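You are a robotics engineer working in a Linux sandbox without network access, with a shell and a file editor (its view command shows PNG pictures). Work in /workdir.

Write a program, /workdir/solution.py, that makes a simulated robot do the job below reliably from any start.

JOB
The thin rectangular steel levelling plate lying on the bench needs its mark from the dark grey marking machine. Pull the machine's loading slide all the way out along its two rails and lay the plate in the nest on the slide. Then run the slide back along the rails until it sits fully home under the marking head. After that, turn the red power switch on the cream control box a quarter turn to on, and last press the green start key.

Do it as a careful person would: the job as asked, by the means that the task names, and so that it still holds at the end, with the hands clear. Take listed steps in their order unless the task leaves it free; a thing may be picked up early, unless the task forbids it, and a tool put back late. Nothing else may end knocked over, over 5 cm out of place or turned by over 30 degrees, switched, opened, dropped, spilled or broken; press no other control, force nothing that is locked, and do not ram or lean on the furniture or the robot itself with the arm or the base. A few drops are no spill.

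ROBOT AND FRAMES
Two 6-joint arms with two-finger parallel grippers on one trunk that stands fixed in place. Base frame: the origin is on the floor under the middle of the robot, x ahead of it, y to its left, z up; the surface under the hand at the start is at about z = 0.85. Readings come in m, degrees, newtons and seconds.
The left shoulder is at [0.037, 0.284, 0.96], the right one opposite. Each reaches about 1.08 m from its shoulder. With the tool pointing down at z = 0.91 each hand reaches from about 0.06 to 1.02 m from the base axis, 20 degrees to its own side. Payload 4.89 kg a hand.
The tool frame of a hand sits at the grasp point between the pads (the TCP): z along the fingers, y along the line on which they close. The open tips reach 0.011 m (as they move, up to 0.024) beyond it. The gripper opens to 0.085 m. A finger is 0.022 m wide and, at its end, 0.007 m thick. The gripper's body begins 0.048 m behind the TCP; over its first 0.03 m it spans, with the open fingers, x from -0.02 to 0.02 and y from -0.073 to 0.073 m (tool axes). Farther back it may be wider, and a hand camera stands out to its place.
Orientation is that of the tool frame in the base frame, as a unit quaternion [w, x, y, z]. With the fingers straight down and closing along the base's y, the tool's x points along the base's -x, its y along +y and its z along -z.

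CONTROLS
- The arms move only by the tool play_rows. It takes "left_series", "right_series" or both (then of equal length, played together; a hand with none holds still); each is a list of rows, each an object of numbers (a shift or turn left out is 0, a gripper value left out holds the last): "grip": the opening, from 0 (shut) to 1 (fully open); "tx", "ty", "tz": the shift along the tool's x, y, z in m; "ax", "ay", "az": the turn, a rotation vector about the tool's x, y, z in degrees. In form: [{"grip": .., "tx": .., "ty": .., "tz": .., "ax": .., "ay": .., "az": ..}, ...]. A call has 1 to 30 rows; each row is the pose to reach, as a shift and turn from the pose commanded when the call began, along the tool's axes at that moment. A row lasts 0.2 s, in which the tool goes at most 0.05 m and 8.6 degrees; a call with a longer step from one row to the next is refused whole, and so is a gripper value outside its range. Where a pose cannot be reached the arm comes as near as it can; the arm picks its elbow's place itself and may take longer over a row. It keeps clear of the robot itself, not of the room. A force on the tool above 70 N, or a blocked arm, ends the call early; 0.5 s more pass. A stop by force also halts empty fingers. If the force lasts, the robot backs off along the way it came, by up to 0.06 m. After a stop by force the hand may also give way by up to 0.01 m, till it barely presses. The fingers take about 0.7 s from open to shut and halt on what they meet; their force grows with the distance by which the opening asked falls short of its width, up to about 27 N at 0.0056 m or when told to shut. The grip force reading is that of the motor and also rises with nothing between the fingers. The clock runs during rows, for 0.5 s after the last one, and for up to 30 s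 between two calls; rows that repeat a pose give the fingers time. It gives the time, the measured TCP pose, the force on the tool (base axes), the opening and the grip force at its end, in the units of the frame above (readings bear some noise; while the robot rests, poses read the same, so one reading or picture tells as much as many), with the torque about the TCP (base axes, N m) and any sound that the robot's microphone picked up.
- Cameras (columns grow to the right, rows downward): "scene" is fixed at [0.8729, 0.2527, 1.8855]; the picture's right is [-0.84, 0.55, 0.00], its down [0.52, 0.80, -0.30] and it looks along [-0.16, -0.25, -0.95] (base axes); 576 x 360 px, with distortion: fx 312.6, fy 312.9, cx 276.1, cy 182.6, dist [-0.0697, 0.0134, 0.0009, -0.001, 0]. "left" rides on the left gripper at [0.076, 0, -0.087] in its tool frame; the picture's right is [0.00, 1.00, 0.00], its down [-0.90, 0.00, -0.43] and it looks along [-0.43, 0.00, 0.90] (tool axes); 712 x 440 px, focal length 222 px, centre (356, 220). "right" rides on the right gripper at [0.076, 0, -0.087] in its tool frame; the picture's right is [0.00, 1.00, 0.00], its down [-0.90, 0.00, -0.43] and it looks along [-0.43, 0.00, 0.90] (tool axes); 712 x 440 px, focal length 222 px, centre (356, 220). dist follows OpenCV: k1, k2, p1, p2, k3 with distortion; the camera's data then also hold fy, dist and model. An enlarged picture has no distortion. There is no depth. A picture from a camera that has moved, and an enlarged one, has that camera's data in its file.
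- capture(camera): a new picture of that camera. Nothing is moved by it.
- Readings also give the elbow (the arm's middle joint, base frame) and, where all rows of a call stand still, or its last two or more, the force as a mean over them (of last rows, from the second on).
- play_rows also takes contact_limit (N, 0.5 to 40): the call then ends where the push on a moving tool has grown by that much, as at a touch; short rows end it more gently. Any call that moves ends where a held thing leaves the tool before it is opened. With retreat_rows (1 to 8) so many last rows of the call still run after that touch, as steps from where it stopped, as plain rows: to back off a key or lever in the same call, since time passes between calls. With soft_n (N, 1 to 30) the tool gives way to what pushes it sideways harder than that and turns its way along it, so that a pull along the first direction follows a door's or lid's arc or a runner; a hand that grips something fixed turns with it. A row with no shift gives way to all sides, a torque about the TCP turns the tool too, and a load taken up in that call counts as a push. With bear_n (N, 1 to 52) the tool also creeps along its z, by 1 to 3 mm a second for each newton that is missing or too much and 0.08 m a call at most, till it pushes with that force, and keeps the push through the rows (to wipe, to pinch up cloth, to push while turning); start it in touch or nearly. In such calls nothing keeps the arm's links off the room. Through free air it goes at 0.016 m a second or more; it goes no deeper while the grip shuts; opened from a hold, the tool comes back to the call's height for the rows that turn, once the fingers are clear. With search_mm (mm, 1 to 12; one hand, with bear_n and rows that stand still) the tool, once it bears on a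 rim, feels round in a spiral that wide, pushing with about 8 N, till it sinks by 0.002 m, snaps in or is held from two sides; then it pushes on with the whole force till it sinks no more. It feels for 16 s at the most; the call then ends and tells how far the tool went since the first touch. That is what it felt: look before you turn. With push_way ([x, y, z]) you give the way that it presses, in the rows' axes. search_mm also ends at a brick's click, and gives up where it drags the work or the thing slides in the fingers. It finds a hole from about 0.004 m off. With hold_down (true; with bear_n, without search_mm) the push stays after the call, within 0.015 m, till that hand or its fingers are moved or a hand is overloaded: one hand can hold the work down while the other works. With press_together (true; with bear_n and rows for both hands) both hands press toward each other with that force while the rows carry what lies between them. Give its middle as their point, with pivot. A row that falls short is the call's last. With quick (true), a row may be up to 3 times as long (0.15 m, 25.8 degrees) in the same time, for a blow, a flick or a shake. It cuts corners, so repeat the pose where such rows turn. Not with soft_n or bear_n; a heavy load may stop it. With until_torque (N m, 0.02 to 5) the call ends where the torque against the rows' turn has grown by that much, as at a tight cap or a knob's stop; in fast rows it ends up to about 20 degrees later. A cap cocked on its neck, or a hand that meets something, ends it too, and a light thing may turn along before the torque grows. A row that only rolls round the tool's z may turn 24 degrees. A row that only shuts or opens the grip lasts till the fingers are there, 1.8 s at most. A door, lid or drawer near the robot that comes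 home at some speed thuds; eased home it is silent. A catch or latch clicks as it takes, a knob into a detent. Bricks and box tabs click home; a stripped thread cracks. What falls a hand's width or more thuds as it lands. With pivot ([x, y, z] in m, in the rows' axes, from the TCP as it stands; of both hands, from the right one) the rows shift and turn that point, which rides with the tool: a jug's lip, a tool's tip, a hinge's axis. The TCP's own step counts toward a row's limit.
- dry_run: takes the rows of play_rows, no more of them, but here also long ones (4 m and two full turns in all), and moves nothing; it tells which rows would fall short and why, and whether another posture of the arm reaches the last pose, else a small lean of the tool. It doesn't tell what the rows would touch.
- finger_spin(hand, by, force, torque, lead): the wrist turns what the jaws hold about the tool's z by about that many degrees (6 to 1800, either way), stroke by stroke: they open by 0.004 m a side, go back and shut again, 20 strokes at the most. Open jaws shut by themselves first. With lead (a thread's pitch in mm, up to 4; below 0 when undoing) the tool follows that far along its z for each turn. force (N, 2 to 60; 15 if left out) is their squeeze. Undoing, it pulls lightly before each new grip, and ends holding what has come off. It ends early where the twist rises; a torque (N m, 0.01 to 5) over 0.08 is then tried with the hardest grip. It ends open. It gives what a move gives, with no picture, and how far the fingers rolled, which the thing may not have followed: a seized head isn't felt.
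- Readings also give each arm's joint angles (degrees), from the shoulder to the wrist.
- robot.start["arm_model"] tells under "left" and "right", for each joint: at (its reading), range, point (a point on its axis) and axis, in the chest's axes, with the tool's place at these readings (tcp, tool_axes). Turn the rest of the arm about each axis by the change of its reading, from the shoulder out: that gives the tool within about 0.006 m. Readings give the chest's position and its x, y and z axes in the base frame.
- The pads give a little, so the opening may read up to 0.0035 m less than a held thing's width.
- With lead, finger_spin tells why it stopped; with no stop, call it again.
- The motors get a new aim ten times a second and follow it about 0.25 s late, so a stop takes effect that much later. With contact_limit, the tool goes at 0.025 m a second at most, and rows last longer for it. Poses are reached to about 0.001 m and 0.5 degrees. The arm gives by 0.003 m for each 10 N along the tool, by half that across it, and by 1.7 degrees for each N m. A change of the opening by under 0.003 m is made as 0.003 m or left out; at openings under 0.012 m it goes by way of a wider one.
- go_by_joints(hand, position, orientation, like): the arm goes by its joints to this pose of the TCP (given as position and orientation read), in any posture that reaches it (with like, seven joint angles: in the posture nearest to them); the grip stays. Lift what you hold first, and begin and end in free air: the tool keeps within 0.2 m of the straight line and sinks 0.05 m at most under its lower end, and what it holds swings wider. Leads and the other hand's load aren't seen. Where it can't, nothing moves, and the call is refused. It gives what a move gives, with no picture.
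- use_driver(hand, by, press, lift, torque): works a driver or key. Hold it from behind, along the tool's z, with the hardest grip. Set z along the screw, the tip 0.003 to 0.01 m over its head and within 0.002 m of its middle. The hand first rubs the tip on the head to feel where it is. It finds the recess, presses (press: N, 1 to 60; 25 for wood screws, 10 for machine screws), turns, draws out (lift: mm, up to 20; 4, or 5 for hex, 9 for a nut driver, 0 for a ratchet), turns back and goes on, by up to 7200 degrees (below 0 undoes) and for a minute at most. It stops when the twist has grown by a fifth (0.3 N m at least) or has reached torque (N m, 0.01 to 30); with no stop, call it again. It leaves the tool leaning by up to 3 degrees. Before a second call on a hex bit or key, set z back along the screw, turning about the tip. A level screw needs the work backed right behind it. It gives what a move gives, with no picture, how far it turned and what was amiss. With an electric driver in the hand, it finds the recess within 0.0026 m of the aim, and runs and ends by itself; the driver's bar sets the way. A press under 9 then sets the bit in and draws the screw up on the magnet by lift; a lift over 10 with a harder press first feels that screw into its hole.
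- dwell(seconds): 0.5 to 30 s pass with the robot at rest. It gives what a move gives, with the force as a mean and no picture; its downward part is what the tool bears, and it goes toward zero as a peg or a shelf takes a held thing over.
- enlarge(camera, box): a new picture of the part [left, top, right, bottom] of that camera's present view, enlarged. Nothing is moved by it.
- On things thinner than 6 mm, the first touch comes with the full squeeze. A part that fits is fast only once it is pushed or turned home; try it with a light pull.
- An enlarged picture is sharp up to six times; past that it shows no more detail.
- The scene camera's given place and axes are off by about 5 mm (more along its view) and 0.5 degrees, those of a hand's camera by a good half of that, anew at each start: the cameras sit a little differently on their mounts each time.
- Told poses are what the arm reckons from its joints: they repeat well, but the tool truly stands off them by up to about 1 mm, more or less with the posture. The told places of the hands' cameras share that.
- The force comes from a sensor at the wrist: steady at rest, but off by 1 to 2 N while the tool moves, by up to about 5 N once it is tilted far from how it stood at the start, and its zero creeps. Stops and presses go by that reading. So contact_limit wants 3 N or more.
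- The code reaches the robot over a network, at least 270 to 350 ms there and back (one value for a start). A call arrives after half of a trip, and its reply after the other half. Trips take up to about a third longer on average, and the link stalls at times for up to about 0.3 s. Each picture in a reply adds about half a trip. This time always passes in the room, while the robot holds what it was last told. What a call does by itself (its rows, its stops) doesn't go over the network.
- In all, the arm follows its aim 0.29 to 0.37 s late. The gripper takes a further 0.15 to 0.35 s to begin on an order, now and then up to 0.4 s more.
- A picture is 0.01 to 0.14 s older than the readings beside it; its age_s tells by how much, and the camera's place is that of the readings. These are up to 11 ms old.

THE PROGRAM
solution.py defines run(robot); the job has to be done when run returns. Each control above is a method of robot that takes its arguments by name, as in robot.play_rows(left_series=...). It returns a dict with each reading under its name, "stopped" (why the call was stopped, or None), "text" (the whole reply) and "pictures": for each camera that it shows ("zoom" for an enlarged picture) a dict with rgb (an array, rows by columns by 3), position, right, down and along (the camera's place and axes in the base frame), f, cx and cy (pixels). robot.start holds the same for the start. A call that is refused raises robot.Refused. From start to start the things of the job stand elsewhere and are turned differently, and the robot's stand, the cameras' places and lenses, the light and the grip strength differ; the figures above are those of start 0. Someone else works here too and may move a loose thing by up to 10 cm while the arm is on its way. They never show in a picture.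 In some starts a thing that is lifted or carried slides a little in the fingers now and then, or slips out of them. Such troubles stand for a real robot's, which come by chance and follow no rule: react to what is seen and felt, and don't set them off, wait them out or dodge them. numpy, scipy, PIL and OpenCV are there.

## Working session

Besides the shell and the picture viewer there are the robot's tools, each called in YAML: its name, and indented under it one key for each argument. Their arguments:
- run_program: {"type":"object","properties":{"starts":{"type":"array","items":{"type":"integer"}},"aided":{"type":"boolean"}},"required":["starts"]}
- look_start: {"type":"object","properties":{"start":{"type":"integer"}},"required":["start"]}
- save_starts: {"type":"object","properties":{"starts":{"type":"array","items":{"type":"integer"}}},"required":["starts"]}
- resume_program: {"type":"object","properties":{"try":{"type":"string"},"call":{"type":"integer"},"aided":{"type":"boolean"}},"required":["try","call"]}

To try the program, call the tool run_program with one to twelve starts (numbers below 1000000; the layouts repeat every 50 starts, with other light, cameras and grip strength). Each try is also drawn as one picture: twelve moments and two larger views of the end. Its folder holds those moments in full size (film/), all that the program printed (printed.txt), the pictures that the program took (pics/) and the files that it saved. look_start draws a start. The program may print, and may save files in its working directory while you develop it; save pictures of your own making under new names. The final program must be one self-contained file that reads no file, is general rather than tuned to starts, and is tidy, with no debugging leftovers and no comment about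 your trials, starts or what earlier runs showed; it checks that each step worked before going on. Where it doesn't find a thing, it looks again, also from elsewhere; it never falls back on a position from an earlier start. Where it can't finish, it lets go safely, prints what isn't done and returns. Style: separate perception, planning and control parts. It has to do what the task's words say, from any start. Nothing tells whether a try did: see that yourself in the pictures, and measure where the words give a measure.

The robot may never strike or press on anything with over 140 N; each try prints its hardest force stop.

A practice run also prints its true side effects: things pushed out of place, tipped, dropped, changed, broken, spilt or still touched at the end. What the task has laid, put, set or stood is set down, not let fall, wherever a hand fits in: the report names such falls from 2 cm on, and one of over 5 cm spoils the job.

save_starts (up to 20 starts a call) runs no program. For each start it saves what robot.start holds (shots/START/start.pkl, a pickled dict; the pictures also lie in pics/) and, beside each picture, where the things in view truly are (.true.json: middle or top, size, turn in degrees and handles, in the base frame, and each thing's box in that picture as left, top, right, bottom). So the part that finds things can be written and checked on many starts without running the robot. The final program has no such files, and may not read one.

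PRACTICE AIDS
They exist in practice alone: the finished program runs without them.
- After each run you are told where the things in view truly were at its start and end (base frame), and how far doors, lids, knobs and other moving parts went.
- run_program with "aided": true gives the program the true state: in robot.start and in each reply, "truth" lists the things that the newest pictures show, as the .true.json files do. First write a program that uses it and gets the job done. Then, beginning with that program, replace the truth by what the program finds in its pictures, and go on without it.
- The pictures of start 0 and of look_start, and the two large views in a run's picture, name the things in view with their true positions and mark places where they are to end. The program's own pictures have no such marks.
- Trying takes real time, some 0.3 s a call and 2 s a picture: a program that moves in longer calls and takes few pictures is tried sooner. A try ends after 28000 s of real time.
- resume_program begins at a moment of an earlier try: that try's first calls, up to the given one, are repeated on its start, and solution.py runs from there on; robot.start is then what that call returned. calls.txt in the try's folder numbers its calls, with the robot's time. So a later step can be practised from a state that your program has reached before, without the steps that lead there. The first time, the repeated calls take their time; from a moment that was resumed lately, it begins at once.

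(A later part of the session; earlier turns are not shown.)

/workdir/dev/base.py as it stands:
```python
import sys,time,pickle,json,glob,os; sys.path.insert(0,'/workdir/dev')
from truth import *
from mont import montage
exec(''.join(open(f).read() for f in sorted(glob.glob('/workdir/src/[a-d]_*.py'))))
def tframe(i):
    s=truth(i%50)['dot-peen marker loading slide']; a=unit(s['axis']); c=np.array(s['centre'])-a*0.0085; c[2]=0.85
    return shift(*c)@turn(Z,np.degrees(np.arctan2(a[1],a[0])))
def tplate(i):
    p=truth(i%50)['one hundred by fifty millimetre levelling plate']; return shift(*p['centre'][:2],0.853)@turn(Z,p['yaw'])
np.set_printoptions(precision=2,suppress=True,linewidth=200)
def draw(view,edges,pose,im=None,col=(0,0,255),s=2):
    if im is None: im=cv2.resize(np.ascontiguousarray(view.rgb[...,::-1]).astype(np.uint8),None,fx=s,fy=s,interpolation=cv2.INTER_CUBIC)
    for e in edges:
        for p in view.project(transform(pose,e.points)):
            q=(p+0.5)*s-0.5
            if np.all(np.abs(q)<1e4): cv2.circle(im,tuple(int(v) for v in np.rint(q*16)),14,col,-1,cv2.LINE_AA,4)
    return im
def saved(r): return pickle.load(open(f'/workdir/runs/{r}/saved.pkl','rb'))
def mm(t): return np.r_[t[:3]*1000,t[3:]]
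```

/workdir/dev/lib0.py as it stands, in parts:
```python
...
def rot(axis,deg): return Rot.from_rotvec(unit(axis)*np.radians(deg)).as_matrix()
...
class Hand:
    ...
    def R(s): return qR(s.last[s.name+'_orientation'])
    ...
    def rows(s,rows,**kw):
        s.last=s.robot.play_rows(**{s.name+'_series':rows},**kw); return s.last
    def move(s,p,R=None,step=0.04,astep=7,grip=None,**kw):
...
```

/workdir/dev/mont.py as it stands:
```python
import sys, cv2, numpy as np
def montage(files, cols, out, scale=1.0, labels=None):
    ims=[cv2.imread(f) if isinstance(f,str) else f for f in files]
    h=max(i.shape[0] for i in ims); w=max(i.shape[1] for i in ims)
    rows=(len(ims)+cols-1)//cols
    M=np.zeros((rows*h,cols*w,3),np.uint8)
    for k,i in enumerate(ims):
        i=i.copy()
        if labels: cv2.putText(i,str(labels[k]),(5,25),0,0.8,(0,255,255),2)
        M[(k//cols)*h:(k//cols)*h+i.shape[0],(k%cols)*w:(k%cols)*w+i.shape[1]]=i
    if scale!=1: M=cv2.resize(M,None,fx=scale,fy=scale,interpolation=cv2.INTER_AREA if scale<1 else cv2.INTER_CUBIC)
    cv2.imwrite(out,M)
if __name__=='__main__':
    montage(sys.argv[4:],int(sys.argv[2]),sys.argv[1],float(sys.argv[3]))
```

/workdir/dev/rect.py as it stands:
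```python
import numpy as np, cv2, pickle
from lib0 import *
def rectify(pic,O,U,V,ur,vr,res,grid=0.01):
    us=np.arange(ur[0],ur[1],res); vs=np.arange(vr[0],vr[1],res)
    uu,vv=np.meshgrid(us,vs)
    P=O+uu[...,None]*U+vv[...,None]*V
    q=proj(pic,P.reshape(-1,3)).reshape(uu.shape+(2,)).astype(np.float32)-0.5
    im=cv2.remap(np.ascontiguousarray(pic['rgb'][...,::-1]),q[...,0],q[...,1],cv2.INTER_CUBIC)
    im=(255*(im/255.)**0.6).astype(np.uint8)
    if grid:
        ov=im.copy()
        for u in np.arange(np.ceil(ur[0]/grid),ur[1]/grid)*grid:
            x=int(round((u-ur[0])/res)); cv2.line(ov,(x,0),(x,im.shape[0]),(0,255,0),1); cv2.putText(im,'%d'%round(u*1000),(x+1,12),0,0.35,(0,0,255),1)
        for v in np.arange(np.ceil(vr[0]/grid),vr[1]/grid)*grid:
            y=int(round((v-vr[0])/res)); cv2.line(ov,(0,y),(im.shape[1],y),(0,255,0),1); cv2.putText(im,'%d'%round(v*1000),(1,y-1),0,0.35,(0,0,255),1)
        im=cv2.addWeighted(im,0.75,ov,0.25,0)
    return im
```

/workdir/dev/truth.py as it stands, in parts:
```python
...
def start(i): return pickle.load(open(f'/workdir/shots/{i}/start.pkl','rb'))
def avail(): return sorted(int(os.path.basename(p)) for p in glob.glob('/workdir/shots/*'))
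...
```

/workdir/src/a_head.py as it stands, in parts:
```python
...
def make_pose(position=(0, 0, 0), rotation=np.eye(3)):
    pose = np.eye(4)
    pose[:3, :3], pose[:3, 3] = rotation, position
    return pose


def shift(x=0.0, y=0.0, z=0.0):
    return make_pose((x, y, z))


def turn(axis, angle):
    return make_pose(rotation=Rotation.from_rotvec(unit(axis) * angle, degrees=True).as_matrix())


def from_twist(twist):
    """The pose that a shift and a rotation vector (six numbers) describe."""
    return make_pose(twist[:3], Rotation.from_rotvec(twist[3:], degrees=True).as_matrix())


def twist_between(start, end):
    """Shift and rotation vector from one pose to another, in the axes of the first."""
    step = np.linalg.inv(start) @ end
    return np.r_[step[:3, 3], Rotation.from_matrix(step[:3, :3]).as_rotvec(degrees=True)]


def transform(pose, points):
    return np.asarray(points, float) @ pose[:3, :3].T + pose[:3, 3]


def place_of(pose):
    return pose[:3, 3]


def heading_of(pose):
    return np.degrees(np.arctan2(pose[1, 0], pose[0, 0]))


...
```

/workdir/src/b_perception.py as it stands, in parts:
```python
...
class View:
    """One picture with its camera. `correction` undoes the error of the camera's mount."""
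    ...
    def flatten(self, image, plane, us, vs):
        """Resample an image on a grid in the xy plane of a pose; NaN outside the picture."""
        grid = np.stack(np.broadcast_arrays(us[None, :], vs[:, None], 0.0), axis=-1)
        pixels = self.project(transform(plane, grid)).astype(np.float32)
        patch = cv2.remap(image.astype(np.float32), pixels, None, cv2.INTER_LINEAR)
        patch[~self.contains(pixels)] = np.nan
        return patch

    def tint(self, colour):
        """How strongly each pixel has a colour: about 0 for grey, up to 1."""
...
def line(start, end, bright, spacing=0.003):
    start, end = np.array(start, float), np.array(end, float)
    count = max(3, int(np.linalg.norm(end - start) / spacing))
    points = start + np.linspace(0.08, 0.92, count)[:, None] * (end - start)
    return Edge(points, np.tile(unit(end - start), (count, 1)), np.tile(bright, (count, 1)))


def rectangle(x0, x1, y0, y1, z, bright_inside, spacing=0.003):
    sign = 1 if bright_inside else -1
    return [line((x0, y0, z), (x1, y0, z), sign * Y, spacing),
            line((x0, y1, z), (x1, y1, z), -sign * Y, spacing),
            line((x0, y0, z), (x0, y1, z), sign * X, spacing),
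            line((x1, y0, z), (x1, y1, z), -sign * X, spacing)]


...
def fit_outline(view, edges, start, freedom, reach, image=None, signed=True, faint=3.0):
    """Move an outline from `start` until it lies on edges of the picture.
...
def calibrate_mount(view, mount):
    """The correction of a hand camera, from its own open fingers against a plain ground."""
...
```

View /workdir/dev/m1.png

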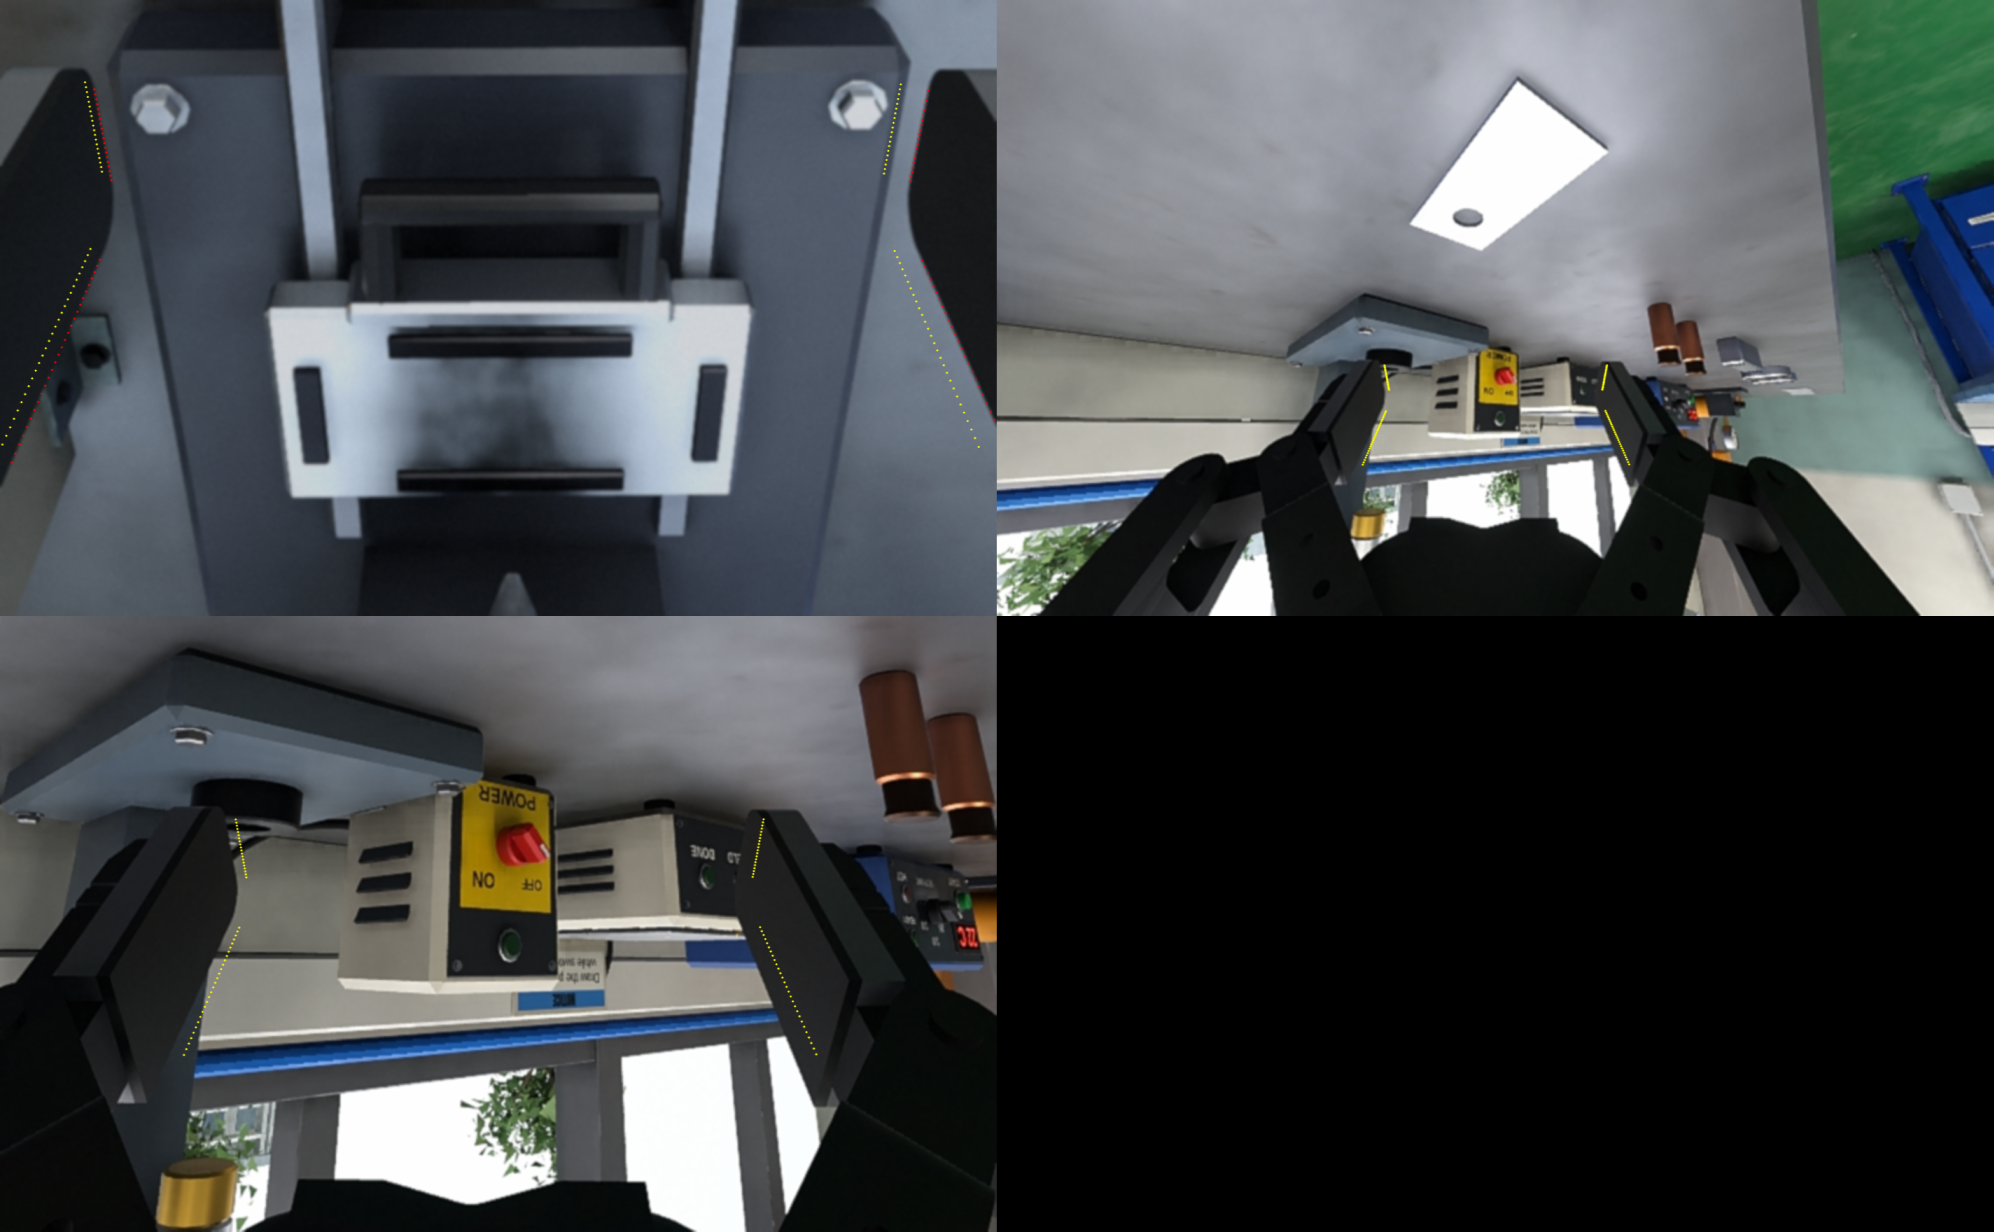

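```bash
cd /workdir && cat >> dev/base.py <<'E'
def rpose(r,n):
    q=r[n+'_orientation']; return make_pose(r[n+'_position'],Rotation.from_quat([q[1],q[2],q[3],q[0]]).as_matrix())
def smount(i,n='left'):
    s=start(i); return np.linalg.inv(rpose(s,n))@View(s['pictures'][n]).told
E
cat > dev/p2.py <<'E'
from base import *
ims=[]
for r in ['004_start17','005_start17','006_start17']:
    S=saved(r); mount=smount(17)
    for k,p in S.items():
        if p.get('w',0)<0.084: continue
        v=View(p)
        c=calibrate_mount(v,mount)
        if c is not None: print(r,k,mm(twist_between(np.eye(4),c)), p['f'])
print('ref', -0.7,-1.23,4.32, np.degrees([-5.3e-3,-2.48e-3,1.06e-3]))
print(mm(twist_between(np.eye(4),smount(17))))
for i in avail():
    s=start(i); out=[]
    for n in('left','right'):
        c=calibrate_mount(View(s['pictures'][n]),smount(i,n)); out.append(None if c is None else mm(twist_between(np.eye(4),c)))
    print(i,out, (place_of(smount(i))*1000))
E
python3 dev/p2.py; cat dev/fit1.py
```

```text
004_start17 v1 [-0.92  0.04  2.77  0.   -0.04 -0.04] 222.4
004_start17 v1z [-0.85 -0.12  2.25 -0.01 -0.07 -0.07] 812.0
004_start17 v2 [-0.9   0.08  2.74 -0.   -0.03 -0.04] 222.4
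004_start17 v2z [-0.86 -0.1   2.28 -0.01 -0.06 -0.07] 611.4
005_start17 head [-0.89  0.18  2.83 -0.   -0.04 -0.03] 222.4
005_start17 headz [-0.86  0.01  2.39 -0.01 -0.06 -0.07] 444.8
005_start17 n1 [-0.83  0.03  2.47  0.   -0.02 -0.03] 222.4
005_start17 n2 [-0.9  -0.1   2.92  0.   -0.04 -0.04] 222.4
005_start17 n2z [-0.88 -0.18  2.32 -0.01 -0.05 -0.06] 488.7
005_start17 n4 [-0.89  0.01  2.55  0.01 -0.04 -0.03] 222.4
005_start17 n4z [-0.86 -0.07  2.14  0.   -0.07 -0.08] 489.3
005_start17 n5 [-0.9  -0.1   2.88  0.   -0.02 -0.  ] 222.4
005_start17 n5z [-0.89 -0.19  2.13 -0.02 -0.04 -0.07] 815.4
005_start17 p0 [-0.87 -0.11  2.53  0.01 -0.04 -0.06] 222.4
005_start17 p1 [-0.87 -0.1   2.59 -0.   -0.05 -0.06] 222.4
006_start17 g4 [-0.86  0.03  2.7  -0.   -0.02 -0.01] 222.4
006_start17 g4z [-0.83 -0.09  2.24 -0.02 -0.06 -0.08] 698.9
006_start17 g5 [-0.88  0.04  2.84  0.   -0.02 -0.01] 222.4
ref -0.7 -1.23 4.32 [-0.3  -0.14  0.06]
[ 75.7   -0.02 -86.6  -20.   -20.01  88.42]
0 [None, None] [ 76.87  -0.4  -86.75]
1 [None, None] [ 75.1  -0.3 -86.7]
2 [array([-2.7 , -0.97, -0.15,  0.01, -0.05, -0.01]), array([ 1.68,  1.62,  4.35, -0.01, -0.03, -0.16])] [ 76.8  -0.4 -86.9]
3 [array([ 2.82,  3.17,  1.08, -0.04,  0.1 ,  0.09]), None] [ 77.07  -0.45 -86.65]
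4 [array([-3.  , -2.61, -2.43,  0.03, -0.05, -0.  ]), None] [ 77.27   0.   -86.45]
5 [None, None] [ 76.7  -0.1 -86.8]
6 [array([-0.04,  0.88,  3.8 , -0.  , -0.01,  0.  ]), None] [ 76.    0.5 -86.7]
7 [array([ 0.6 , -1.27,  0.02,  0.01,  0.03,  0.05]), array([-1.71, -1.45,  1.76,  0.02, -0.05, -0.05])] [ 76.02  -1.   -86.95]
8 [array([ 0.82, -0.95,  1.78,  0.01, -0.  , -0.04]), None] [ 75.5   -0.15 -86.5 ]
9 [array([ 2.41, -0.22, -1.73,  0.  , -0.  , -0.1 ]), None] [ 76.9   -0.37 -86.7 ]
10 [None, None] [ 77.    0.3 -86.9]
11 [array([ 1.18, -2.17, -0.1 ,  0.03,  0.03,  0.02]), array([-0.79,  0.03, -0.22, -0.  ,  0.01,  0.06])] [ 76.4  -0.7 -86.7]
12 [array([ 0.12,  2.27,  7.05, -0.01, -0.  ,  0.01]), None] [ 76.83  -0.3  -86.85]
13 [array([-1.71,  3.25,  3.05, -0.04, -0.02,  0.03]), None] [ 77.13  -0.02 -86.85]
14 [array([-1.55,  0.55, -2.59, -0.01, -0.05, -0.03]), None] [ 76.6   0.6 -86.5]
15 [array([-1.65,  1.41,  0.43, -0.02, -0.03, -0.01]), None] [ 76.6    0.33 -86.8 ]
16 [array([ 0.03,  1.8 , -3.16, -0.03,  0.04,  0.1 ]), array([-2.55,  0.42,  0.07, -0.01, -0.08, -0.08])] [ 76.8   0.5 -86.9]
17 [array([-0.86,  0.07,  2.9 ,  0.  , -0.03, -0.03]), array([-0.05, -0.29,  0.47,  0.  , -0.03, -0.08])] [ 75.7   -0.02 -86.6 ]
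18 [None, array([ 0.86, -0.89, -1.54,  0.01,  0.05,  0.09])] [ 76.8  -0.4 -86.8]
19 [None, array([-1.31, -3.39, -5.94,  0.03,  0.02,  0.08])] [ 76.4  -0.5 -86.6]
20 [array([-0.41,  1.11, -4.77, -0.02,  0.02,  0.06]), array([ 1.53,  2.97,  6.03, -0.02,  0.05,  0.05])] [ 75.93   0.63 -86.95]
21 [array([-2.92, -0.25, -1.73,  0.  ,  0.03,  0.18]), array([ 1.17,  0.11,  2.11,  0.01, -0.  , -0.06])] [ 77.    0.2 -86.8]
22 [None, None] [ 76.8  -1.  -86.6]
23 [array([-1.29,  1.52,  0.02, -0.02, -0.04, -0.02]), None] [ 76.63   0.55 -86.75]
24 [array([ 0.77,  2.24,  4.67, -0.02, -0.05, -0.13]), None] [ 76.4  -0.9 -86.5]
25 [None, array([ 2.13,  0.25, -4.57, -0.02,  0.01, -0.06])] [ 77.    0.5 -87. ]
26 [array([-2.36, -1.91,  3.63,  0.03, -0.03,  0.05]), None] [ 76.1   -0.65 -86.8 ]
27 [array([ 1.54,  1.76,  3.36, -0.01,  0.01, -0.03]), None] [ 76.4  -0.5 -86.9]
28 [array([-1.5 ,  0.19, -2.58, -0.01, -0.02,  0.04]), None] [ 76.8  -0.5 -86.6]
29 [array([-0.31,  4.48,  2.68, -0.05,  0.04,  0.08]), None] [ 77.5  -0.1 -86.6]
import sys; sys.path.insert(0,'/workdir/dev')
from rect import *; from mont import montage
from scipy.optimize import least_squares
from scipy.ndimage import map_coordinates, gaussian_filter1d
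S=pickle.load(open('runs/005_start17/saved.pkl','rb'))
def corrected(pic,cal):
    C=np.column_stack([pic['right'],pic['down'],pic['along']]); u,_,vt=np.linalg.svd(C); C=u@vt
    C2=C@Rot.from_rotvec(cal[3:]).as_matrix(); d=dict(pic)
    d['position']=pic['position']+C@cal[:3]; d['right'],d['down'],d['along']=C2.T
    return d
names=['x','y','yaw','z','gx','gy','w','lx','ly','h','px','py','pyaw','pl','pw']
x0=np.array([0.7567,0.0493,np.radians(135),0.9,0.024,0.054,0.007,0.034,0.019,0.002,0.571,0.087,np.radians(146),0.05,0.025]+[0]*6)
def boxes(x):
    X,Y,yaw,z,gx,gy,w,lx,ly,h=x[:10]
    R=rot(Z,np.degrees(yaw)); B=[]
    for (xa,xb,ya,yb) in [(gx,gx+w,-lx,lx),(-gx-w,-gx,-lx,lx),(-ly,ly,gy,gy+w),(-ly,ly,-gy-w,-gy)]:
        B.append(np.array([[i,j,k] for k in (0,h) for i,j in ((xa,ya),(xb,ya),(xb,yb),(xa,yb))])@R.T+[X,Y,z])
    px,py,pyaw,pl,pw=x[10:15]; R=rot(Z,np.degrees(pyaw))
    B.append(np.array([[i,j,k] for k in (0,0.003) for i,j in ((-pl,-pw),(pl,-pw),(pl,pw),(-pl,pw))])@R.T+[px,py,0.85])
    return B
views={k:[0,1,2,3] for k in ('n0z','n1z','n2z','n3z','n4z')}; views['n5z']=[1]; views['p0z']=[4]; views['p1z']=[4]
def measure(x,reach):
    obs=[]
    for k,ids in views.items():
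        pic=corrected(S[k],x[15:]); g=pic['rgb'].astype(float).mean(2)
        for i in ids:
            q=proj(pic,boxes(x)[i]); hull=cv2.convexHull(q.astype(np.float32),returnPoints=False).ravel(); cen=q.mean(0)
            for a,b in zip(hull,np.roll(hull,-1)):
                if abs(a-b)==4: continue
                L=np.linalg.norm(q[b]-q[a]); t=(q[b]-q[a])/L; n=np.array([t[1],-t[0]]); n*=np.sign(n@(q[a]-cen))
                for s in np.linspace(0.15,0.85,max(3,int(L/8))):
                    p=q[a]+s*(q[b]-q[a]); r=np.arange(-reach,reach+.1,0.25); pts=p+r[:,None]*n
                    if pts.min()<1 or pts[:,0].max()>710 or pts[:,1].max()>438: continue
                    v=map_coordinates(g,[pts[:,1]-.5,pts[:,0]-.5],order=1); d=gaussian_filter1d(v,4,order=1)*(1 if i<4 else -1)
                    j=d.argmax()
                    if d[j]>2 and 0<j<len(r)-1: obs.append((k,i,a,b,pts[j]))
    return obs
def res(x,obs):
    B=boxes(x); Q={k:[proj(corrected(S[k],x[15:]),b) for b in B] for k in views}; r=[]
    for k,i,a,b,p in obs:
        q=Q[k][i]; t=unit(q[b]-q[a]); r.append(t[0]*(p[1]-q[a][1])-t[1]*(p[0]-q[a][0]))
    return np.r_[r,x[15:18]/0.003*3,x[18:]/0.005*3]
x=x0.copy()
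for reach in (25,15,8,4,4):
    obs=measure(x,reach); s=least_squares(res,x,args=(obs,),loss='soft_l1',f_scale=0.5,x_scale=0.001); x=s.x
    print(len(obs),np.median(abs(s.fun)))
for n,v in zip(names+['c']*6,x): print(n,round(v*1000,2) if 'yaw' not in n else round(np.degrees(v),2),end='; ')
print()
r=res(x,obs)
for k in views: print(k,np.round(np.sqrt(np.mean([r[j]**2 for j,o in enumerate(obs) if o[0]==k])),2),end=' ')
np.save('dev/cal17.npy',x)
```

```bash
cd /workdir && cat > solution.py <<'E'
import sys,os; sys.path.insert(0,'/workdir/dev')
from lib0 import *
np.set_printoptions(precision=2,suppress=True,linewidth=200)
def run(robot):
    L=Hand(robot,'left')
    def mount(pic):
        C=np.column_stack([pic['right'],pic['down'],pic['along']])
        return (L.R.T@(np.array(pic['position'])-L.p))*1000, np.degrees(Rot.from_matrix(L.R.T@C).as_rotvec())
    print('start',*mount(robot.start['pictures']['left']), L.p*1000, robot.start['pictures']['left']['position'])
    def probe(tag):
        a=L.p
        L.last=robot.dwell(seconds=1.0); b=L.p
        pic=robot.capture(camera='left')['pictures']['left']
        L.last=robot.dwell(seconds=0.5)
        print(tag,*mount(pic),'settle',(b-a)*1000,(L.p-b)*1000,'p',L.p*1000,'cam',np.array(pic['position'])*1000)
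    probe('rest')
    R0=L.R
    for k in range(4):
        L.rows([{'ty':0.001}]); probe('step')
    L.move([0.6,0.15,1.05],R0); probe('a')
    for ang in (45,90,-45):
        L.move([0.6,0.15,1.05],rot(Z,ang)@R0); probe('yaw%d'%ang)
    L.move([0.7,0.3,1.0],rot([0,1,0],-30)@R0); probe('tilt')
    print(L.last['text'])
    print(robot.dry_run(left_series=[{'tz':-0.03}]))
E
```

```text
(no output)
```

run_program:
  starts: [17]
  aided: true

```text
start 17: the program ran to its end; ended at 55 s after 40 calls; force stops 0; side effects: none; picture: runs/008_start17/film.png
truly, at the start (base frame, m): dot-peen marker loading slide middle [0.871, -0.065, 0.894], slid to 0.0 (shut 0.0, open 0.17); one hundred by fifty millimetre levelling plate middle [0.571, 0.087, 0.851], turned 146.0 degrees; dot-peen marker marking nest top [0.877, -0.071, 0.9], turned -135.0 degrees; dot-peen marker power switch middle [0.684, -0.146, 0.916], turned to 0.0 degrees (shut 0.0, open 90.0); dot-peen marker start key middle [0.589, -0.25, 0.92], slid to -0.0 (shut 0.0, open 0.005); dot-peen marker text dial middle [0.634, -0.196, 0.916], turned to -0.0 degrees (shut 0.0, open 90.0); dot-peen marker stylus middle [0.877, -0.071, 1.046], slid to 0.0 (shut 0.0, open 0.047); mushroomed electrode middle [0.909, 0.371, 0.88], turned -135.0 degrees
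truly, at the end (base frame, m): dot-peen marker loading slide middle [0.871, -0.065, 0.894], slid to 0.0 (shut 0.0, open 0.17); one hundred by fifty millimetre levelling plate middle [0.571, 0.087, 0.851], turned 146.0 degrees; dot-peen marker marking nest top [0.877, -0.071, 0.9], turned -135.0 degrees; dot-peen marker power switch middle [0.684, -0.146, 0.916], turned to 0.0 degrees (shut 0.0, open 90.0); dot-peen marker start key middle [0.589, -0.25, 0.92], slid to -0.0 (shut 0.0, open 0.005); dot-peen marker text dial middle [0.634, -0.196, 0.916], turned to -0.0 degrees (shut 0.0, open 90.0); mushroomed electrode middle [0.909, 0.371, 0.88], turned -135.0 degrees; mushroomed electrode middle [0.965, 0.428, 0.88], turned -135.0 degrees; dot-peen marker stylus middle [0.877, -0.071, 1.046], slid to 0.0 (shut 0.0, open 0.047); caps drawer middle [0.704, 0.004, 0.688], slid to 0.0 (shut 0.0, open 0.464)
truly, parts that move: dot-peen marker loading slide slides from 0 (shut) to 170 (open) mm: 0 at the start, 0 to 0 on the way, 0 at the end; dot-peen marker power switch turns from 0 (shut) to 90 (open) degrees: 0 at the start, 0 to 0 on the way, 0 at the end; dot-peen marker start key slides from 0 (shut) to 5 (open) mm: -0 at the start, -0 to -0 on the way, -0 at the end; dot-peen marker text dial turns from 0 (shut) to 90 (open) degrees: -0 at the start, -0 to -0 on the way, -0 at the end; dot-peen marker stylus slides from 0 (shut) to 47 (open) mm: 0 at the start, 0 to 0 on the way, 0 at the end; caps drawer slides from 0 (shut) to 464 (open) mm: 0 at the start, 0 to 0 on the way, 0 at the end
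]
left_ft_torque: [0.03, 0.0, 0.01]
left_grip_width: 0.0851
left_grip_force: 0.0
left_joint angles: [-1.7, 13.5, 0.0, 109.4, 153.0, 88.8, -1.6]
left_elbow: [0.16, 0.4159, 1.3731]
right_position: [0.5039, -0.245, 1.1097]
right_orientation: [0.0, 0.0, 1.0, 0.0]
right_contact_force: [-0.1, 0.0, 0.1]
right_mean force: [-0.07, -0.16, -0.05]
right_ft_torque: [0.01, -0.03, -0.01]
right_grip_width: 0.0851
right_grip_force: 0.0
right_joint angles: [5.2, -4.4, 0.0, 99.1, 94.7, 90.0, 5.2]
right_elbow: [0.0271, -0.416, 1.3839]
chest position: [0.0001, -0.0, 0.9601]
chest axes: [[1.0, 0.0, 0.0], [0.0, 1.0, 0.0], [0.0, 0.0, 1.0]]
{'stopped': None, 'text': 'every row is in reach', 'every row is in reach': '', 'truth': [{'name': 'dot-peen marker loading slide', 'centre': [0.871, -0.065, 0.894], 'handles': [[0.821, -0.015, 0.9]], 'moves': 'slides', 'axis': [-0.71, 0.71, 0.0], 'now': 0.0, 'shut_open': [0.0, 0.17]}, {'name': 'one hundred by fifty millimetre levelling plate', 'centre': [0.571, 0.087, 0.851], 'size': [0.1, 0.05, 0.003], 'yaw': 146.0, 'tilt': 0, 'foot_top_z': [0.85, 0.853]}, {'name': 'dot-peen marker marking nest', 'top': [0.877, -0.071, 0.9], 'size': [0.108, 0.048], 'yaw': -135.0}, {'name': 'dot-peen marker power switch', 'centre': [0.684, -0.146, 0.916], 'handles': [[0.681, -0.144, 0.916]], 'moves': 'turns', 'axis': [0.71, -0.71, 0.0], 'pivot': [0.692, -0.155, 0.916], 'now': 0.0, 'shut_open': [0.0, 90.0]}, {'name': 'dot-peen marker start key', 'centre': [0.589, -0.25, 0.92], 'handles': [[0.585, -0.246, 0.92]], 'moves': 'slides', 'axis': [0.71, -0.71, 0.0], 'now': -0.0, 'shut_open': [0.0, 0.005]}, {'name': 'dot-peen marker text dial', 'centre': [0.634, -0.196, 0.916], 'handles': [[0.631, -0.193, 0.916]], 'moves': 'turns', 'axis': [0.71, -0.71, 0.0], 'pivot': [0.643, -0.204,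 0.916], 'now': -0.0, 'shut_open': [0.0, 90.0]}, {'name': 'mushroomed electrode', 'centre': [0.909, 0.371, 0.88], 'size': [0.022, 0.022, 0.06], 'yaw': -135.0, 'tilt': 0, 'foot_top_z': [0.85, 0.91]}, {'name': 'mushroomed electrode', 'centre': [0.965, 0.428, 0.88], 'size': [0.022, 0.022, 0.06], 'yaw': -135.0, 'tilt': 0, 'foot_top_z': [0.85, 0.91]}, {'name': 'dot-peen marker stylus', 'centre': [0.877, -0.071, 1.046], 'moves': 'slides', 'axis': [0.0, 0.0, -1.0], 'now': 0.0, 'shut_open': [0.0, 0.047]}, {'name': 'caps drawer', 'centre': [0.704, 0.004, 0.688], 'handles': [[0.576, 0.218, 0.713]], 'moves': 'slides', 'axis': [-0.71, 0.71, 0.0], 'now': 0.0, 'shut_open': [0.0, 0.464]}], 'pictures': {}}
```

```bash
cd /workdir && head -16 runs/008_start17/printed.txt; cat runs/008_start17/calls.txt | head -12; ls runs/008_start17 runs/008_start17/pics | head -30; cat runs/008_start17/pics/*left.json | head -50
```

```text
start [ 75.7   -0.02 -86.6 ] [-20.   -20.01  88.42] [ 567.8  219.8 1095.7] [0.49 0.22 1.18]
rest [ 75.7   -0.02 -86.6 ] [-20.   -20.01  88.42] settle [0. 0. 0.] [0. 0. 0.] p [ 567.8  219.8 1095.7] cam [ 492.1  219.8 1182.3]
step [ 75.6   -0.12 -86.7 ] [-19.99 -20.03  88.39] settle [ 0.   0.  -0.1] [ 0.  -0.1  0. ] p [ 567.3  220.6 1095.7] cam [ 491.7  220.5 1182.4]
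step [ 75.3   -0.12 -86.5 ] [-19.99 -20.03  88.4 ] settle [0. 0. 0.] [0. 0. 0.] p [ 567.7  222.1 1095.7] cam [ 492.4  222.  1182.2]
step [ 75.3   -0.12 -86.5 ] [-19.99 -20.03  88.4 ] settle [0. 0. 0.] [0. 0. 0.] p [ 567.7  222.1 1095.7] cam [ 492.4  222.  1182.2]
step [ 75.6   -0.02 -86.7 ] [-20.   -20.04  88.39] settle [ 0.  -0.1  0. ] [0. 0. 0.] p [ 568.   223.2 1095.5] cam [ 492.4  223.2 1182.2]
a [ 75.4    0.28 -86.5 ] [-19.98 -20.03  88.39] settle [-0.2  0.3  0.2] [0. 0. 0.] p [ 599.3  150.1 1050. ] cam [ 523.9  150.4 1136.5]
yaw45 [ 75.66  -0.62 -86.7 ] [-19.88 -20.02  88.37] settle [0. 0. 0.] [0. 0. 0.] p [ 600.1  150.8 1049.9] cam [ 547.3   96.6 1136.6]
yaw90 [ 76.1   -0.83 -86.6 ] [-19.92 -19.87  88.36] settle [0. 0. 0.] [0. 0. 0.] p [ 600.9  150.  1050. ] cam [ 601.3   73.9 1136.6]
yaw-45 [ 75.87   1.04 -86.76] [-20.   -20.12  88.36] settle [ 0.  -0.1  0.1] [0. 0. 0.] p [ 599.5  149.  1049.8] cam [ 546.2  203.1 1136.5]
tilt [ 75.32   0.13 -86.38] [-19.9  -19.98  88.34] settle [ 0.  -0.4 -0.1] [0. 0. 0.] p [ 700.1  300.2 1000.8] cam [ 591.6  300.9 1037.7]
clock: 54.8
left_position: [0.7001, 0.3002, 1.0008]
left_orientation: [0.26, 0.001, 0.966, -0.003]
left_contact_force: [-0.3, -0.3, 0.2]
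left_mean force: [-0.23, -0.2, 0.3]
1 1.7 s dwell
2 2.0 s capture
3 3.6 s dwell
4 4.7 s play_rows
5 6.5 s dwell
6 6.8 s capture
7 8.3 s dwell
8 9.5 s play_rows
9 11.3 s dwell
10 11.6 s capture
11 13.1 s dwell
12 14.3 s play_rows
runs/008_start17:
calls.txt
film
film.png
pics
printed.txt
solution.py

runs/008_start17/pics:
000_left.json
000_left.png
000_right.json
000_right.png
000_scene.json
000_scene.png
002_left.json
002_left.png
007_left.json
007_left.png
011_left.json
011_left.png
016_left.json
016_left.png
021_left.json
021_left.png
026_left.json
026_left.png
031_left.json
031_left.png
036_left.json
{"position": [0.4921, 0.2198, 1.1823], "right": [-0.0012, 1.0, -0.0019], "down": [0.9025, 0.0019, 0.4306], "along": [0.4307, -0.0012, -0.9025], "f": 222.4, "cx": 356.0, "cy": 220.0, "age_s": 0.021}{"position": [0.4921, 0.2198, 1.1823], "right": [-0.0012, 1.0, -0.0019], "down": [0.9025, 0.0019, 0.4306], "along": [0.4306, -0.0012, -0.9025], "f": 222.4, "cx": 356.0, "cy": 220.0, "age_s": 0.022}{"position": [0.4917, 0.2205, 1.1824], "right": [-0.0017, 1.0, -0.0024], "down": [0.9025, 0.0025, 0.4307], "along": [0.4307, -0.0014, -0.9025], "f": 222.4, "cx": 356.0, "cy": 220.0, "age_s": 0.033}{"position": [0.4924, 0.222, 1.1822], "right": [-0.0015, 1.0, -0.0023], "down": [0.9024, 0.0023, 0.4307], "along": [0.4308, -0.0016, -0.9024], "f": 222.4, "cx": 356.0, "cy": 220.0, "age_s": 0.054}{"position": [0.4924, 0.222, 1.1822], "right": [-0.0015, 1.0, -0.0023], "down": [0.9024, 0.0023, 0.4308], "along": [0.4308, -0.0015, -0.9024], "f": 222.4, "cx": 356.0, "cy": 220.0, "age_s": 0.034}{"position": [0.4924, 0.2232, 1.1822], "right": [-0.0016, 1.0, -0.0024], "down": [0.9023, 0.0024, 0.431], "along": [0.431, -0.0014, -0.9023], "f": 222.4, "cx": 356.0, "cy": 220.0, "age_s": 0.042}{"position":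 [0.5239, 0.1504, 1.1365], "right": [-0.0016, 1.0, -0.0025], "down": [0.9026, 0.0025, 0.4306], "along": [0.4306, -0.0015, -0.9026], "f": 222.4, "cx": 356.0, "cy": 220.0, "age_s": 0.035}{"position": [0.5473, 0.0966, 1.1366], "right": [-0.7106, 0.7036, -0.0016], "down": [0.635, 0.6421, 0.4296], "along": [0.3033, 0.3042, -0.9031], "f": 222.4, "cx": 356.0, "cy": 220.0, "age_s": 0.042}{"position": [0.6013, 0.0739, 1.1366], "right": [-1.0, 0.0051, 0.0004], "down": [0.0047, 0.9035, 0.4285], "along": [0.0018, 0.4285, -0.9035], "f": 222.4, "cx": 356.0, "cy": 220.0, "age_s": 0.05}{"position": [0.5462, 0.2031, 1.1365], "right": [0.7013, 0.7129, -0.0032], "down": [0.6438, -0.6313, 0.4324], "along": [0.3064, -0.3053, -0.9016], "f": 222.4, "cx": 356.0, "cy": 220.0, "age_s": 0.037}{"position": [0.5916, 0.3009, 1.0377], "right": [0.0034, 1.0, -0.0065], "down": [0.5655, 0.0034, 0.8247], "along": [0.8246, -0.0066, -0.5655], "f": 222.4, "cx": 356.0, "cy": 220.0, "age_s": 0.044}
```

```bash
cd /workdir && cat > dev/p3.py <<'E'
from base import *
x=np.load('dev/cal17.npy'); print(x[:10]*1000, np.degrees(x[2]))
corr=from_twist(np.r_[x[15:18],np.degrees(x[18:])])
M=shift(x[0],x[1],0.85)@turn(Z,np.degrees(x[2]))@shift(-0.17)
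print(place_of(M)*1000)
P=M@PANEL_IN_MACHINE
FACE=make_pose(rotation=np.column_stack([Y,Z,X]))
S={**saved('004_start17'),**saved('006_start17')}
ims=[]
for k in ['k0z','k1z','k4z','v3z','v4z','v5z','k0','k4','e3']:
    v=View(S[k],corr); h=LABEL_SIDE/2
    E=rectangle(-h,h,-h,h,0,True,0.002)
    m=fit_outline(v,E,P@FACE,(0.003,0.003,0.003,0.1,0.3,0.1),0.006,image=v.tint('yellow')*255,faint=20)
    print(k,mm(twist_between(P@FACE,m.pose)),m.support)
    if k in('k0z','k1z','k4z'):
      for d in (0,0.012,0.025):
        us=np.arange(-0.04,0.04,0.00015); im=v.flatten(v.rgb,m.pose@shift(z=d),us,-us)
        im=np.ascontiguousarray(np.nan_to_num(im)[...,::-1]).astype(np.uint8)
        for t in np.arange(-0.04,0.04,0.01):
            q=int((t+0.04)/0.00015); cv2.line(im,(q,0),(q,999),(255,255,0),1); cv2.line(im,(0,q),(999,q),(255,255,0),1)
        ims.append(im)
montage(ims,3,'dev/m1.png')
ims=[]
for k,d in (('k4z',0),('k4z',0.012),('k0',0),('k0',0.012)):
    v=View(S[k],corr); us=np.arange(-0.06,0.2,0.0003); vs=-np.arange(-0.11,0.07,0.0003)
    im=np.ascontiguousarray(np.nan_to_num(v.flatten(v.rgb,P@FACE@shift(z=d),us,vs))[...,::-1]).astype(np.uint8)
    for t in np.arange(0,0.26,0.02):
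        q=int(t/0.0003); cv2.line(im,(q,0),(q,999),(255,255,0),1); q=int((t+0.01)/0.0003); cv2.line(im,(0,q),(999,q),(255,255,0),1)
    ims.append(im)
montage(ims,2,'dev/m2.png')
E
python3 dev/p3.py; python3 - <<'E'
import sys; sys.path.insert(0,'/workdir/dev')
from base import *
for i in avail():
    M=np.linalg.inv(tframe(i)); out=[]
    for c in ('scene','left','right'):
        for t in json.load(open(f'/workdir/shots/{i}/pics/000_{c}.true.json'))['things']:
            if 'electrode' in t['name']: out.append(tuple(transform(M,t['centre'])[:2].round(2).tolist()))
    p=M@tplate(i)
    print(i,place_of(tframe(i))[:2],'plate',place_of(p)[:2],round(heading_of(p)),sorted(set(out)),start(i)['chest position'],start(i)['left_position'],start(i)['right_position'])
E
```

```text
[ 757.77   49.88 2356.19  899.4    24.12   53.98    7.6    34.21   19.24    1.59] 134.99961309746706
[877.97 -70.33 850.  ]
k0z [ -0.35  -3.99 -10.35   0.01  -0.    -0.  ] [1. 1. 0. 1.]
k1z [ 2.39 -2.24 -9.85  0.01 -0.01 -0.01] [1.   0.41 0.   1.  ]
k4z [-2.99 -3.39 -7.53  0.02  0.    0.  ] [1.   1.   0.49 1.  ]
v3z [-0.74 -7.   -6.06  0.04  0.    0.01] [1. 1. 0. 1.]
v4z [  0.01  -6.18 -11.19  -0.     0.03   0.03] [1.   0.   0.97 0.97]
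v5z [-0.35 -8.1  -8.27  0.05 -0.01  0.01] [1. 1. 0. 1.]
k0 [-0.33 -0.93 -0.83  0.   -0.    0.  ] [0.97 0.97 0.   1.  ]
k4 [-0.25 -0.69 -0.39 -0.   -0.01  0.  ] [0.97 0.97 0.7  1.  ]
e3 [-0.55 -0.02  2.03 -0.    0.    0.  ] [1. 1. 0. 1.]
0 [ 0.91 -0.11] plate [ 0.25 -0.32] 101 [] [0.0001, 0.0001, 0.9599] [0.5209, 0.2073, 1.1521] [0.505, -0.2442, 1.1197]
1 [ 0.91 -0.11] plate [0.21 0.04] -136 [] [-0.0001, 0.0002, 0.9602] [0.5217, 0.2043, 1.1477] [0.5987, -0.315, 1.1654]
2 [ 0.88 -0.07] plate [0.37 0.1 ] -116 [] [-0.0001, 0.0, 0.96] [0.5172, 0.2157, 1.0982] [0.653, -0.389, 1.0739]
3 [ 0.91 -0.11] plate [0.28 0.07] 103 [(0.29, -0.25)] [0.0001, -0.0002, 0.9601] [0.5316, 0.1782, 1.1226] [0.5911, -0.2971, 1.0832]
4 [ 0.84 -0.04] plate [ 0.23 -0.36] -120 [] [-0.0002, 0.0001, 0.96] [0.6117, 0.2328, 1.1173] [0.5882, -0.2151, 1.0617]
5 [ 0.88 -0.07] plate [0.26 0.2 ] -154 [(0.29, -0.22)] [0.0001, 0.0001, 0.96] [0.515, 0.2209, 1.1409] [0.5453, -0.2455, 1.148]
6 [ 0.91 -0.04] plate [ 0.35 -0.32] -170 [(0.38, -0.41)] [-0.0, -0.0, 0.9599] [0.6428, 0.3208, 1.1216] [0.5968, -0.1622, 1.0991]
7 [ 0.88 -0.07] plate [ 0.18 -0.09] 179 [] [-0.0, -0.0001, 0.96] [0.5428, 0.1411, 1.0688] [0.64, -0.391, 1.0774]
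8 [1.02 0.02] plate [ 0.37 -0.29] 40 [] [0.0001, 0.0, 0.9601] [0.5182, 0.2129, 1.135] [0.5125, -0.2268, 1.1463]
9 [ 0.88 -0.07] plate [ 0.18 -0.48] -172 [] [-0.0001, -0.0001, 0.9599] [0.5686, 0.199, 1.1189] [0.6271, -0.2214, 1.1175]
10 [ 0.91 -0.11] plate [ 0.32 -0.3 ] -153 [(0.29, -0.37)] [-0.0, -0.0, 0.9598] [0.6037, 0.2828, 1.0809] [0.5143, -0.2224, 1.0974]
11 [ 0.88 -0.07] plate [ 0.31 -0.44] 74 [] [0.0, -0.0, 0.9601] [0.5046, 0.2444, 1.1046] [0.4956, -0.2619, 1.1459]
12 [ 0.88 -0.07] plate [ 0.26 -0.31] -154 [] [0.0001, 0.0001, 0.9599] [0.5624, 0.2509, 1.1399] [0.5325, -0.1756, 1.1451]
13 [ 0.88 -0.  ] plate [ 0.33 -0.13] 134 [] [0.0001, -0.0, 0.96] [0.5022, 0.2498, 1.1238] [0.5349, -0.1686, 1.1127]
14 [ 0.95 -0.07] plate [ 0.23 -0.29] 89 [] [0.0, -0.0, 0.96] [0.6166, 0.1897, 1.0939] [0.6054, -0.2395, 1.1111]
15 [ 0.88 -0.07] plate [ 0.38 -0.35] -7 [] [0.0002, 0.0002, 0.96] [0.5226, 0.2015, 1.1299] [0.618, -0.3184, 1.0848]
16 [ 0.88 -0.07] plate [ 0.31 -0.15] -114 [] [0.0, -0.0, 0.9599] [0.5288, 0.1861, 1.1685] [0.5931, -0.2863, 1.1169]
17 [ 0.88 -0.07] plate [0.33 0.1 ] 11 [(0.29, -0.34)] [0.0001, -0.0, 0.9601] [0.5678, 0.2198, 1.0957] [0.5039, -0.245, 1.1096]
18 [ 0.91 -0.11] plate [0.29 0.1 ] -135 [] [0.0, -0.0, 0.96] [0.5405, 0.1486, 1.1381] [0.5862, -0.3545, 1.1384]
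19 [ 0.91 -0.11] plate [0.26 0.12] -125 [(0.29, -0.21)] [0.0001, 0.0, 0.9601] [0.5335, 0.1717, 1.1086] [0.6442, -0.4159, 1.1298]
20 [ 0.88 -0.07] plate [ 0.25 -0.15] 50 [(0.2, -0.41)] [-0.0001, 0.0002, 0.9602] [0.6595, 0.2258, 1.0769] [0.6317, -0.3573, 1.1422]
21 [ 0.88 -0.  ] plate [ 0.21 -0.19] -139 [] [0.0001, -0.0001, 0.96] [0.5459, 0.2477, 1.122] [0.6536, -0.2995, 1.0978]
22 [ 0.88 -0.07] plate [ 0.33 -0.07] -94 [] [0.0001, -0.0001, 0.96] [0.5167, 0.2182, 1.1114] [0.5645, -0.2656, 1.152]
23 [ 0.91 -0.11] plate [ 0.25 -0.12] 133 [] [-0.0001, 0.0, 0.9601] [0.597, 0.1569, 1.0894] [0.5596, -0.3355, 1.1001]
24 [ 0.91 -0.04] plate [ 0.32 -0.15] -71 [(0.38, -0.41)] [0.0001, 0.0001, 0.96] [0.6632, 0.3135, 1.0852] [0.535, -0.1659, 1.1078]
25 [ 0.88 -0.07] plate [ 0.3  -0.17] -56 [] [0.0, 0.0002, 0.96] [0.6051, 0.2816, 1.1349] [0.6432, -0.2601, 1.0595]
26 [ 0.88 -0.  ] plate [ 0.37 -0.26] -128 [] [0.0001, -0.0, 0.96] [0.5385, 0.2527, 1.0795] [0.5374, -0.1583, 1.1639]
27 [ 0.84 -0.04] plate [ 0.29 -0.16] 56 [] [-0.0, -0.0, 0.9601] [0.5918, 0.2876, 1.078] [0.5457, -0.2616, 1.169]
28 [ 0.88 -0.07] plate [0.25 0.06] -167 [] [0.0, 0.0, 0.96] [0.5324, 0.1752, 1.1628] [0.5085, -0.2362, 1.1373]
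29 [ 0.91 -0.11] plate [ 0.2  -0.15] -131 [(0.29, -0.22)] [0.0, 0.0001, 0.9599] [0.5219, 0.2048, 1.1376] [0.5295, -0.3122, 1.0639]
```

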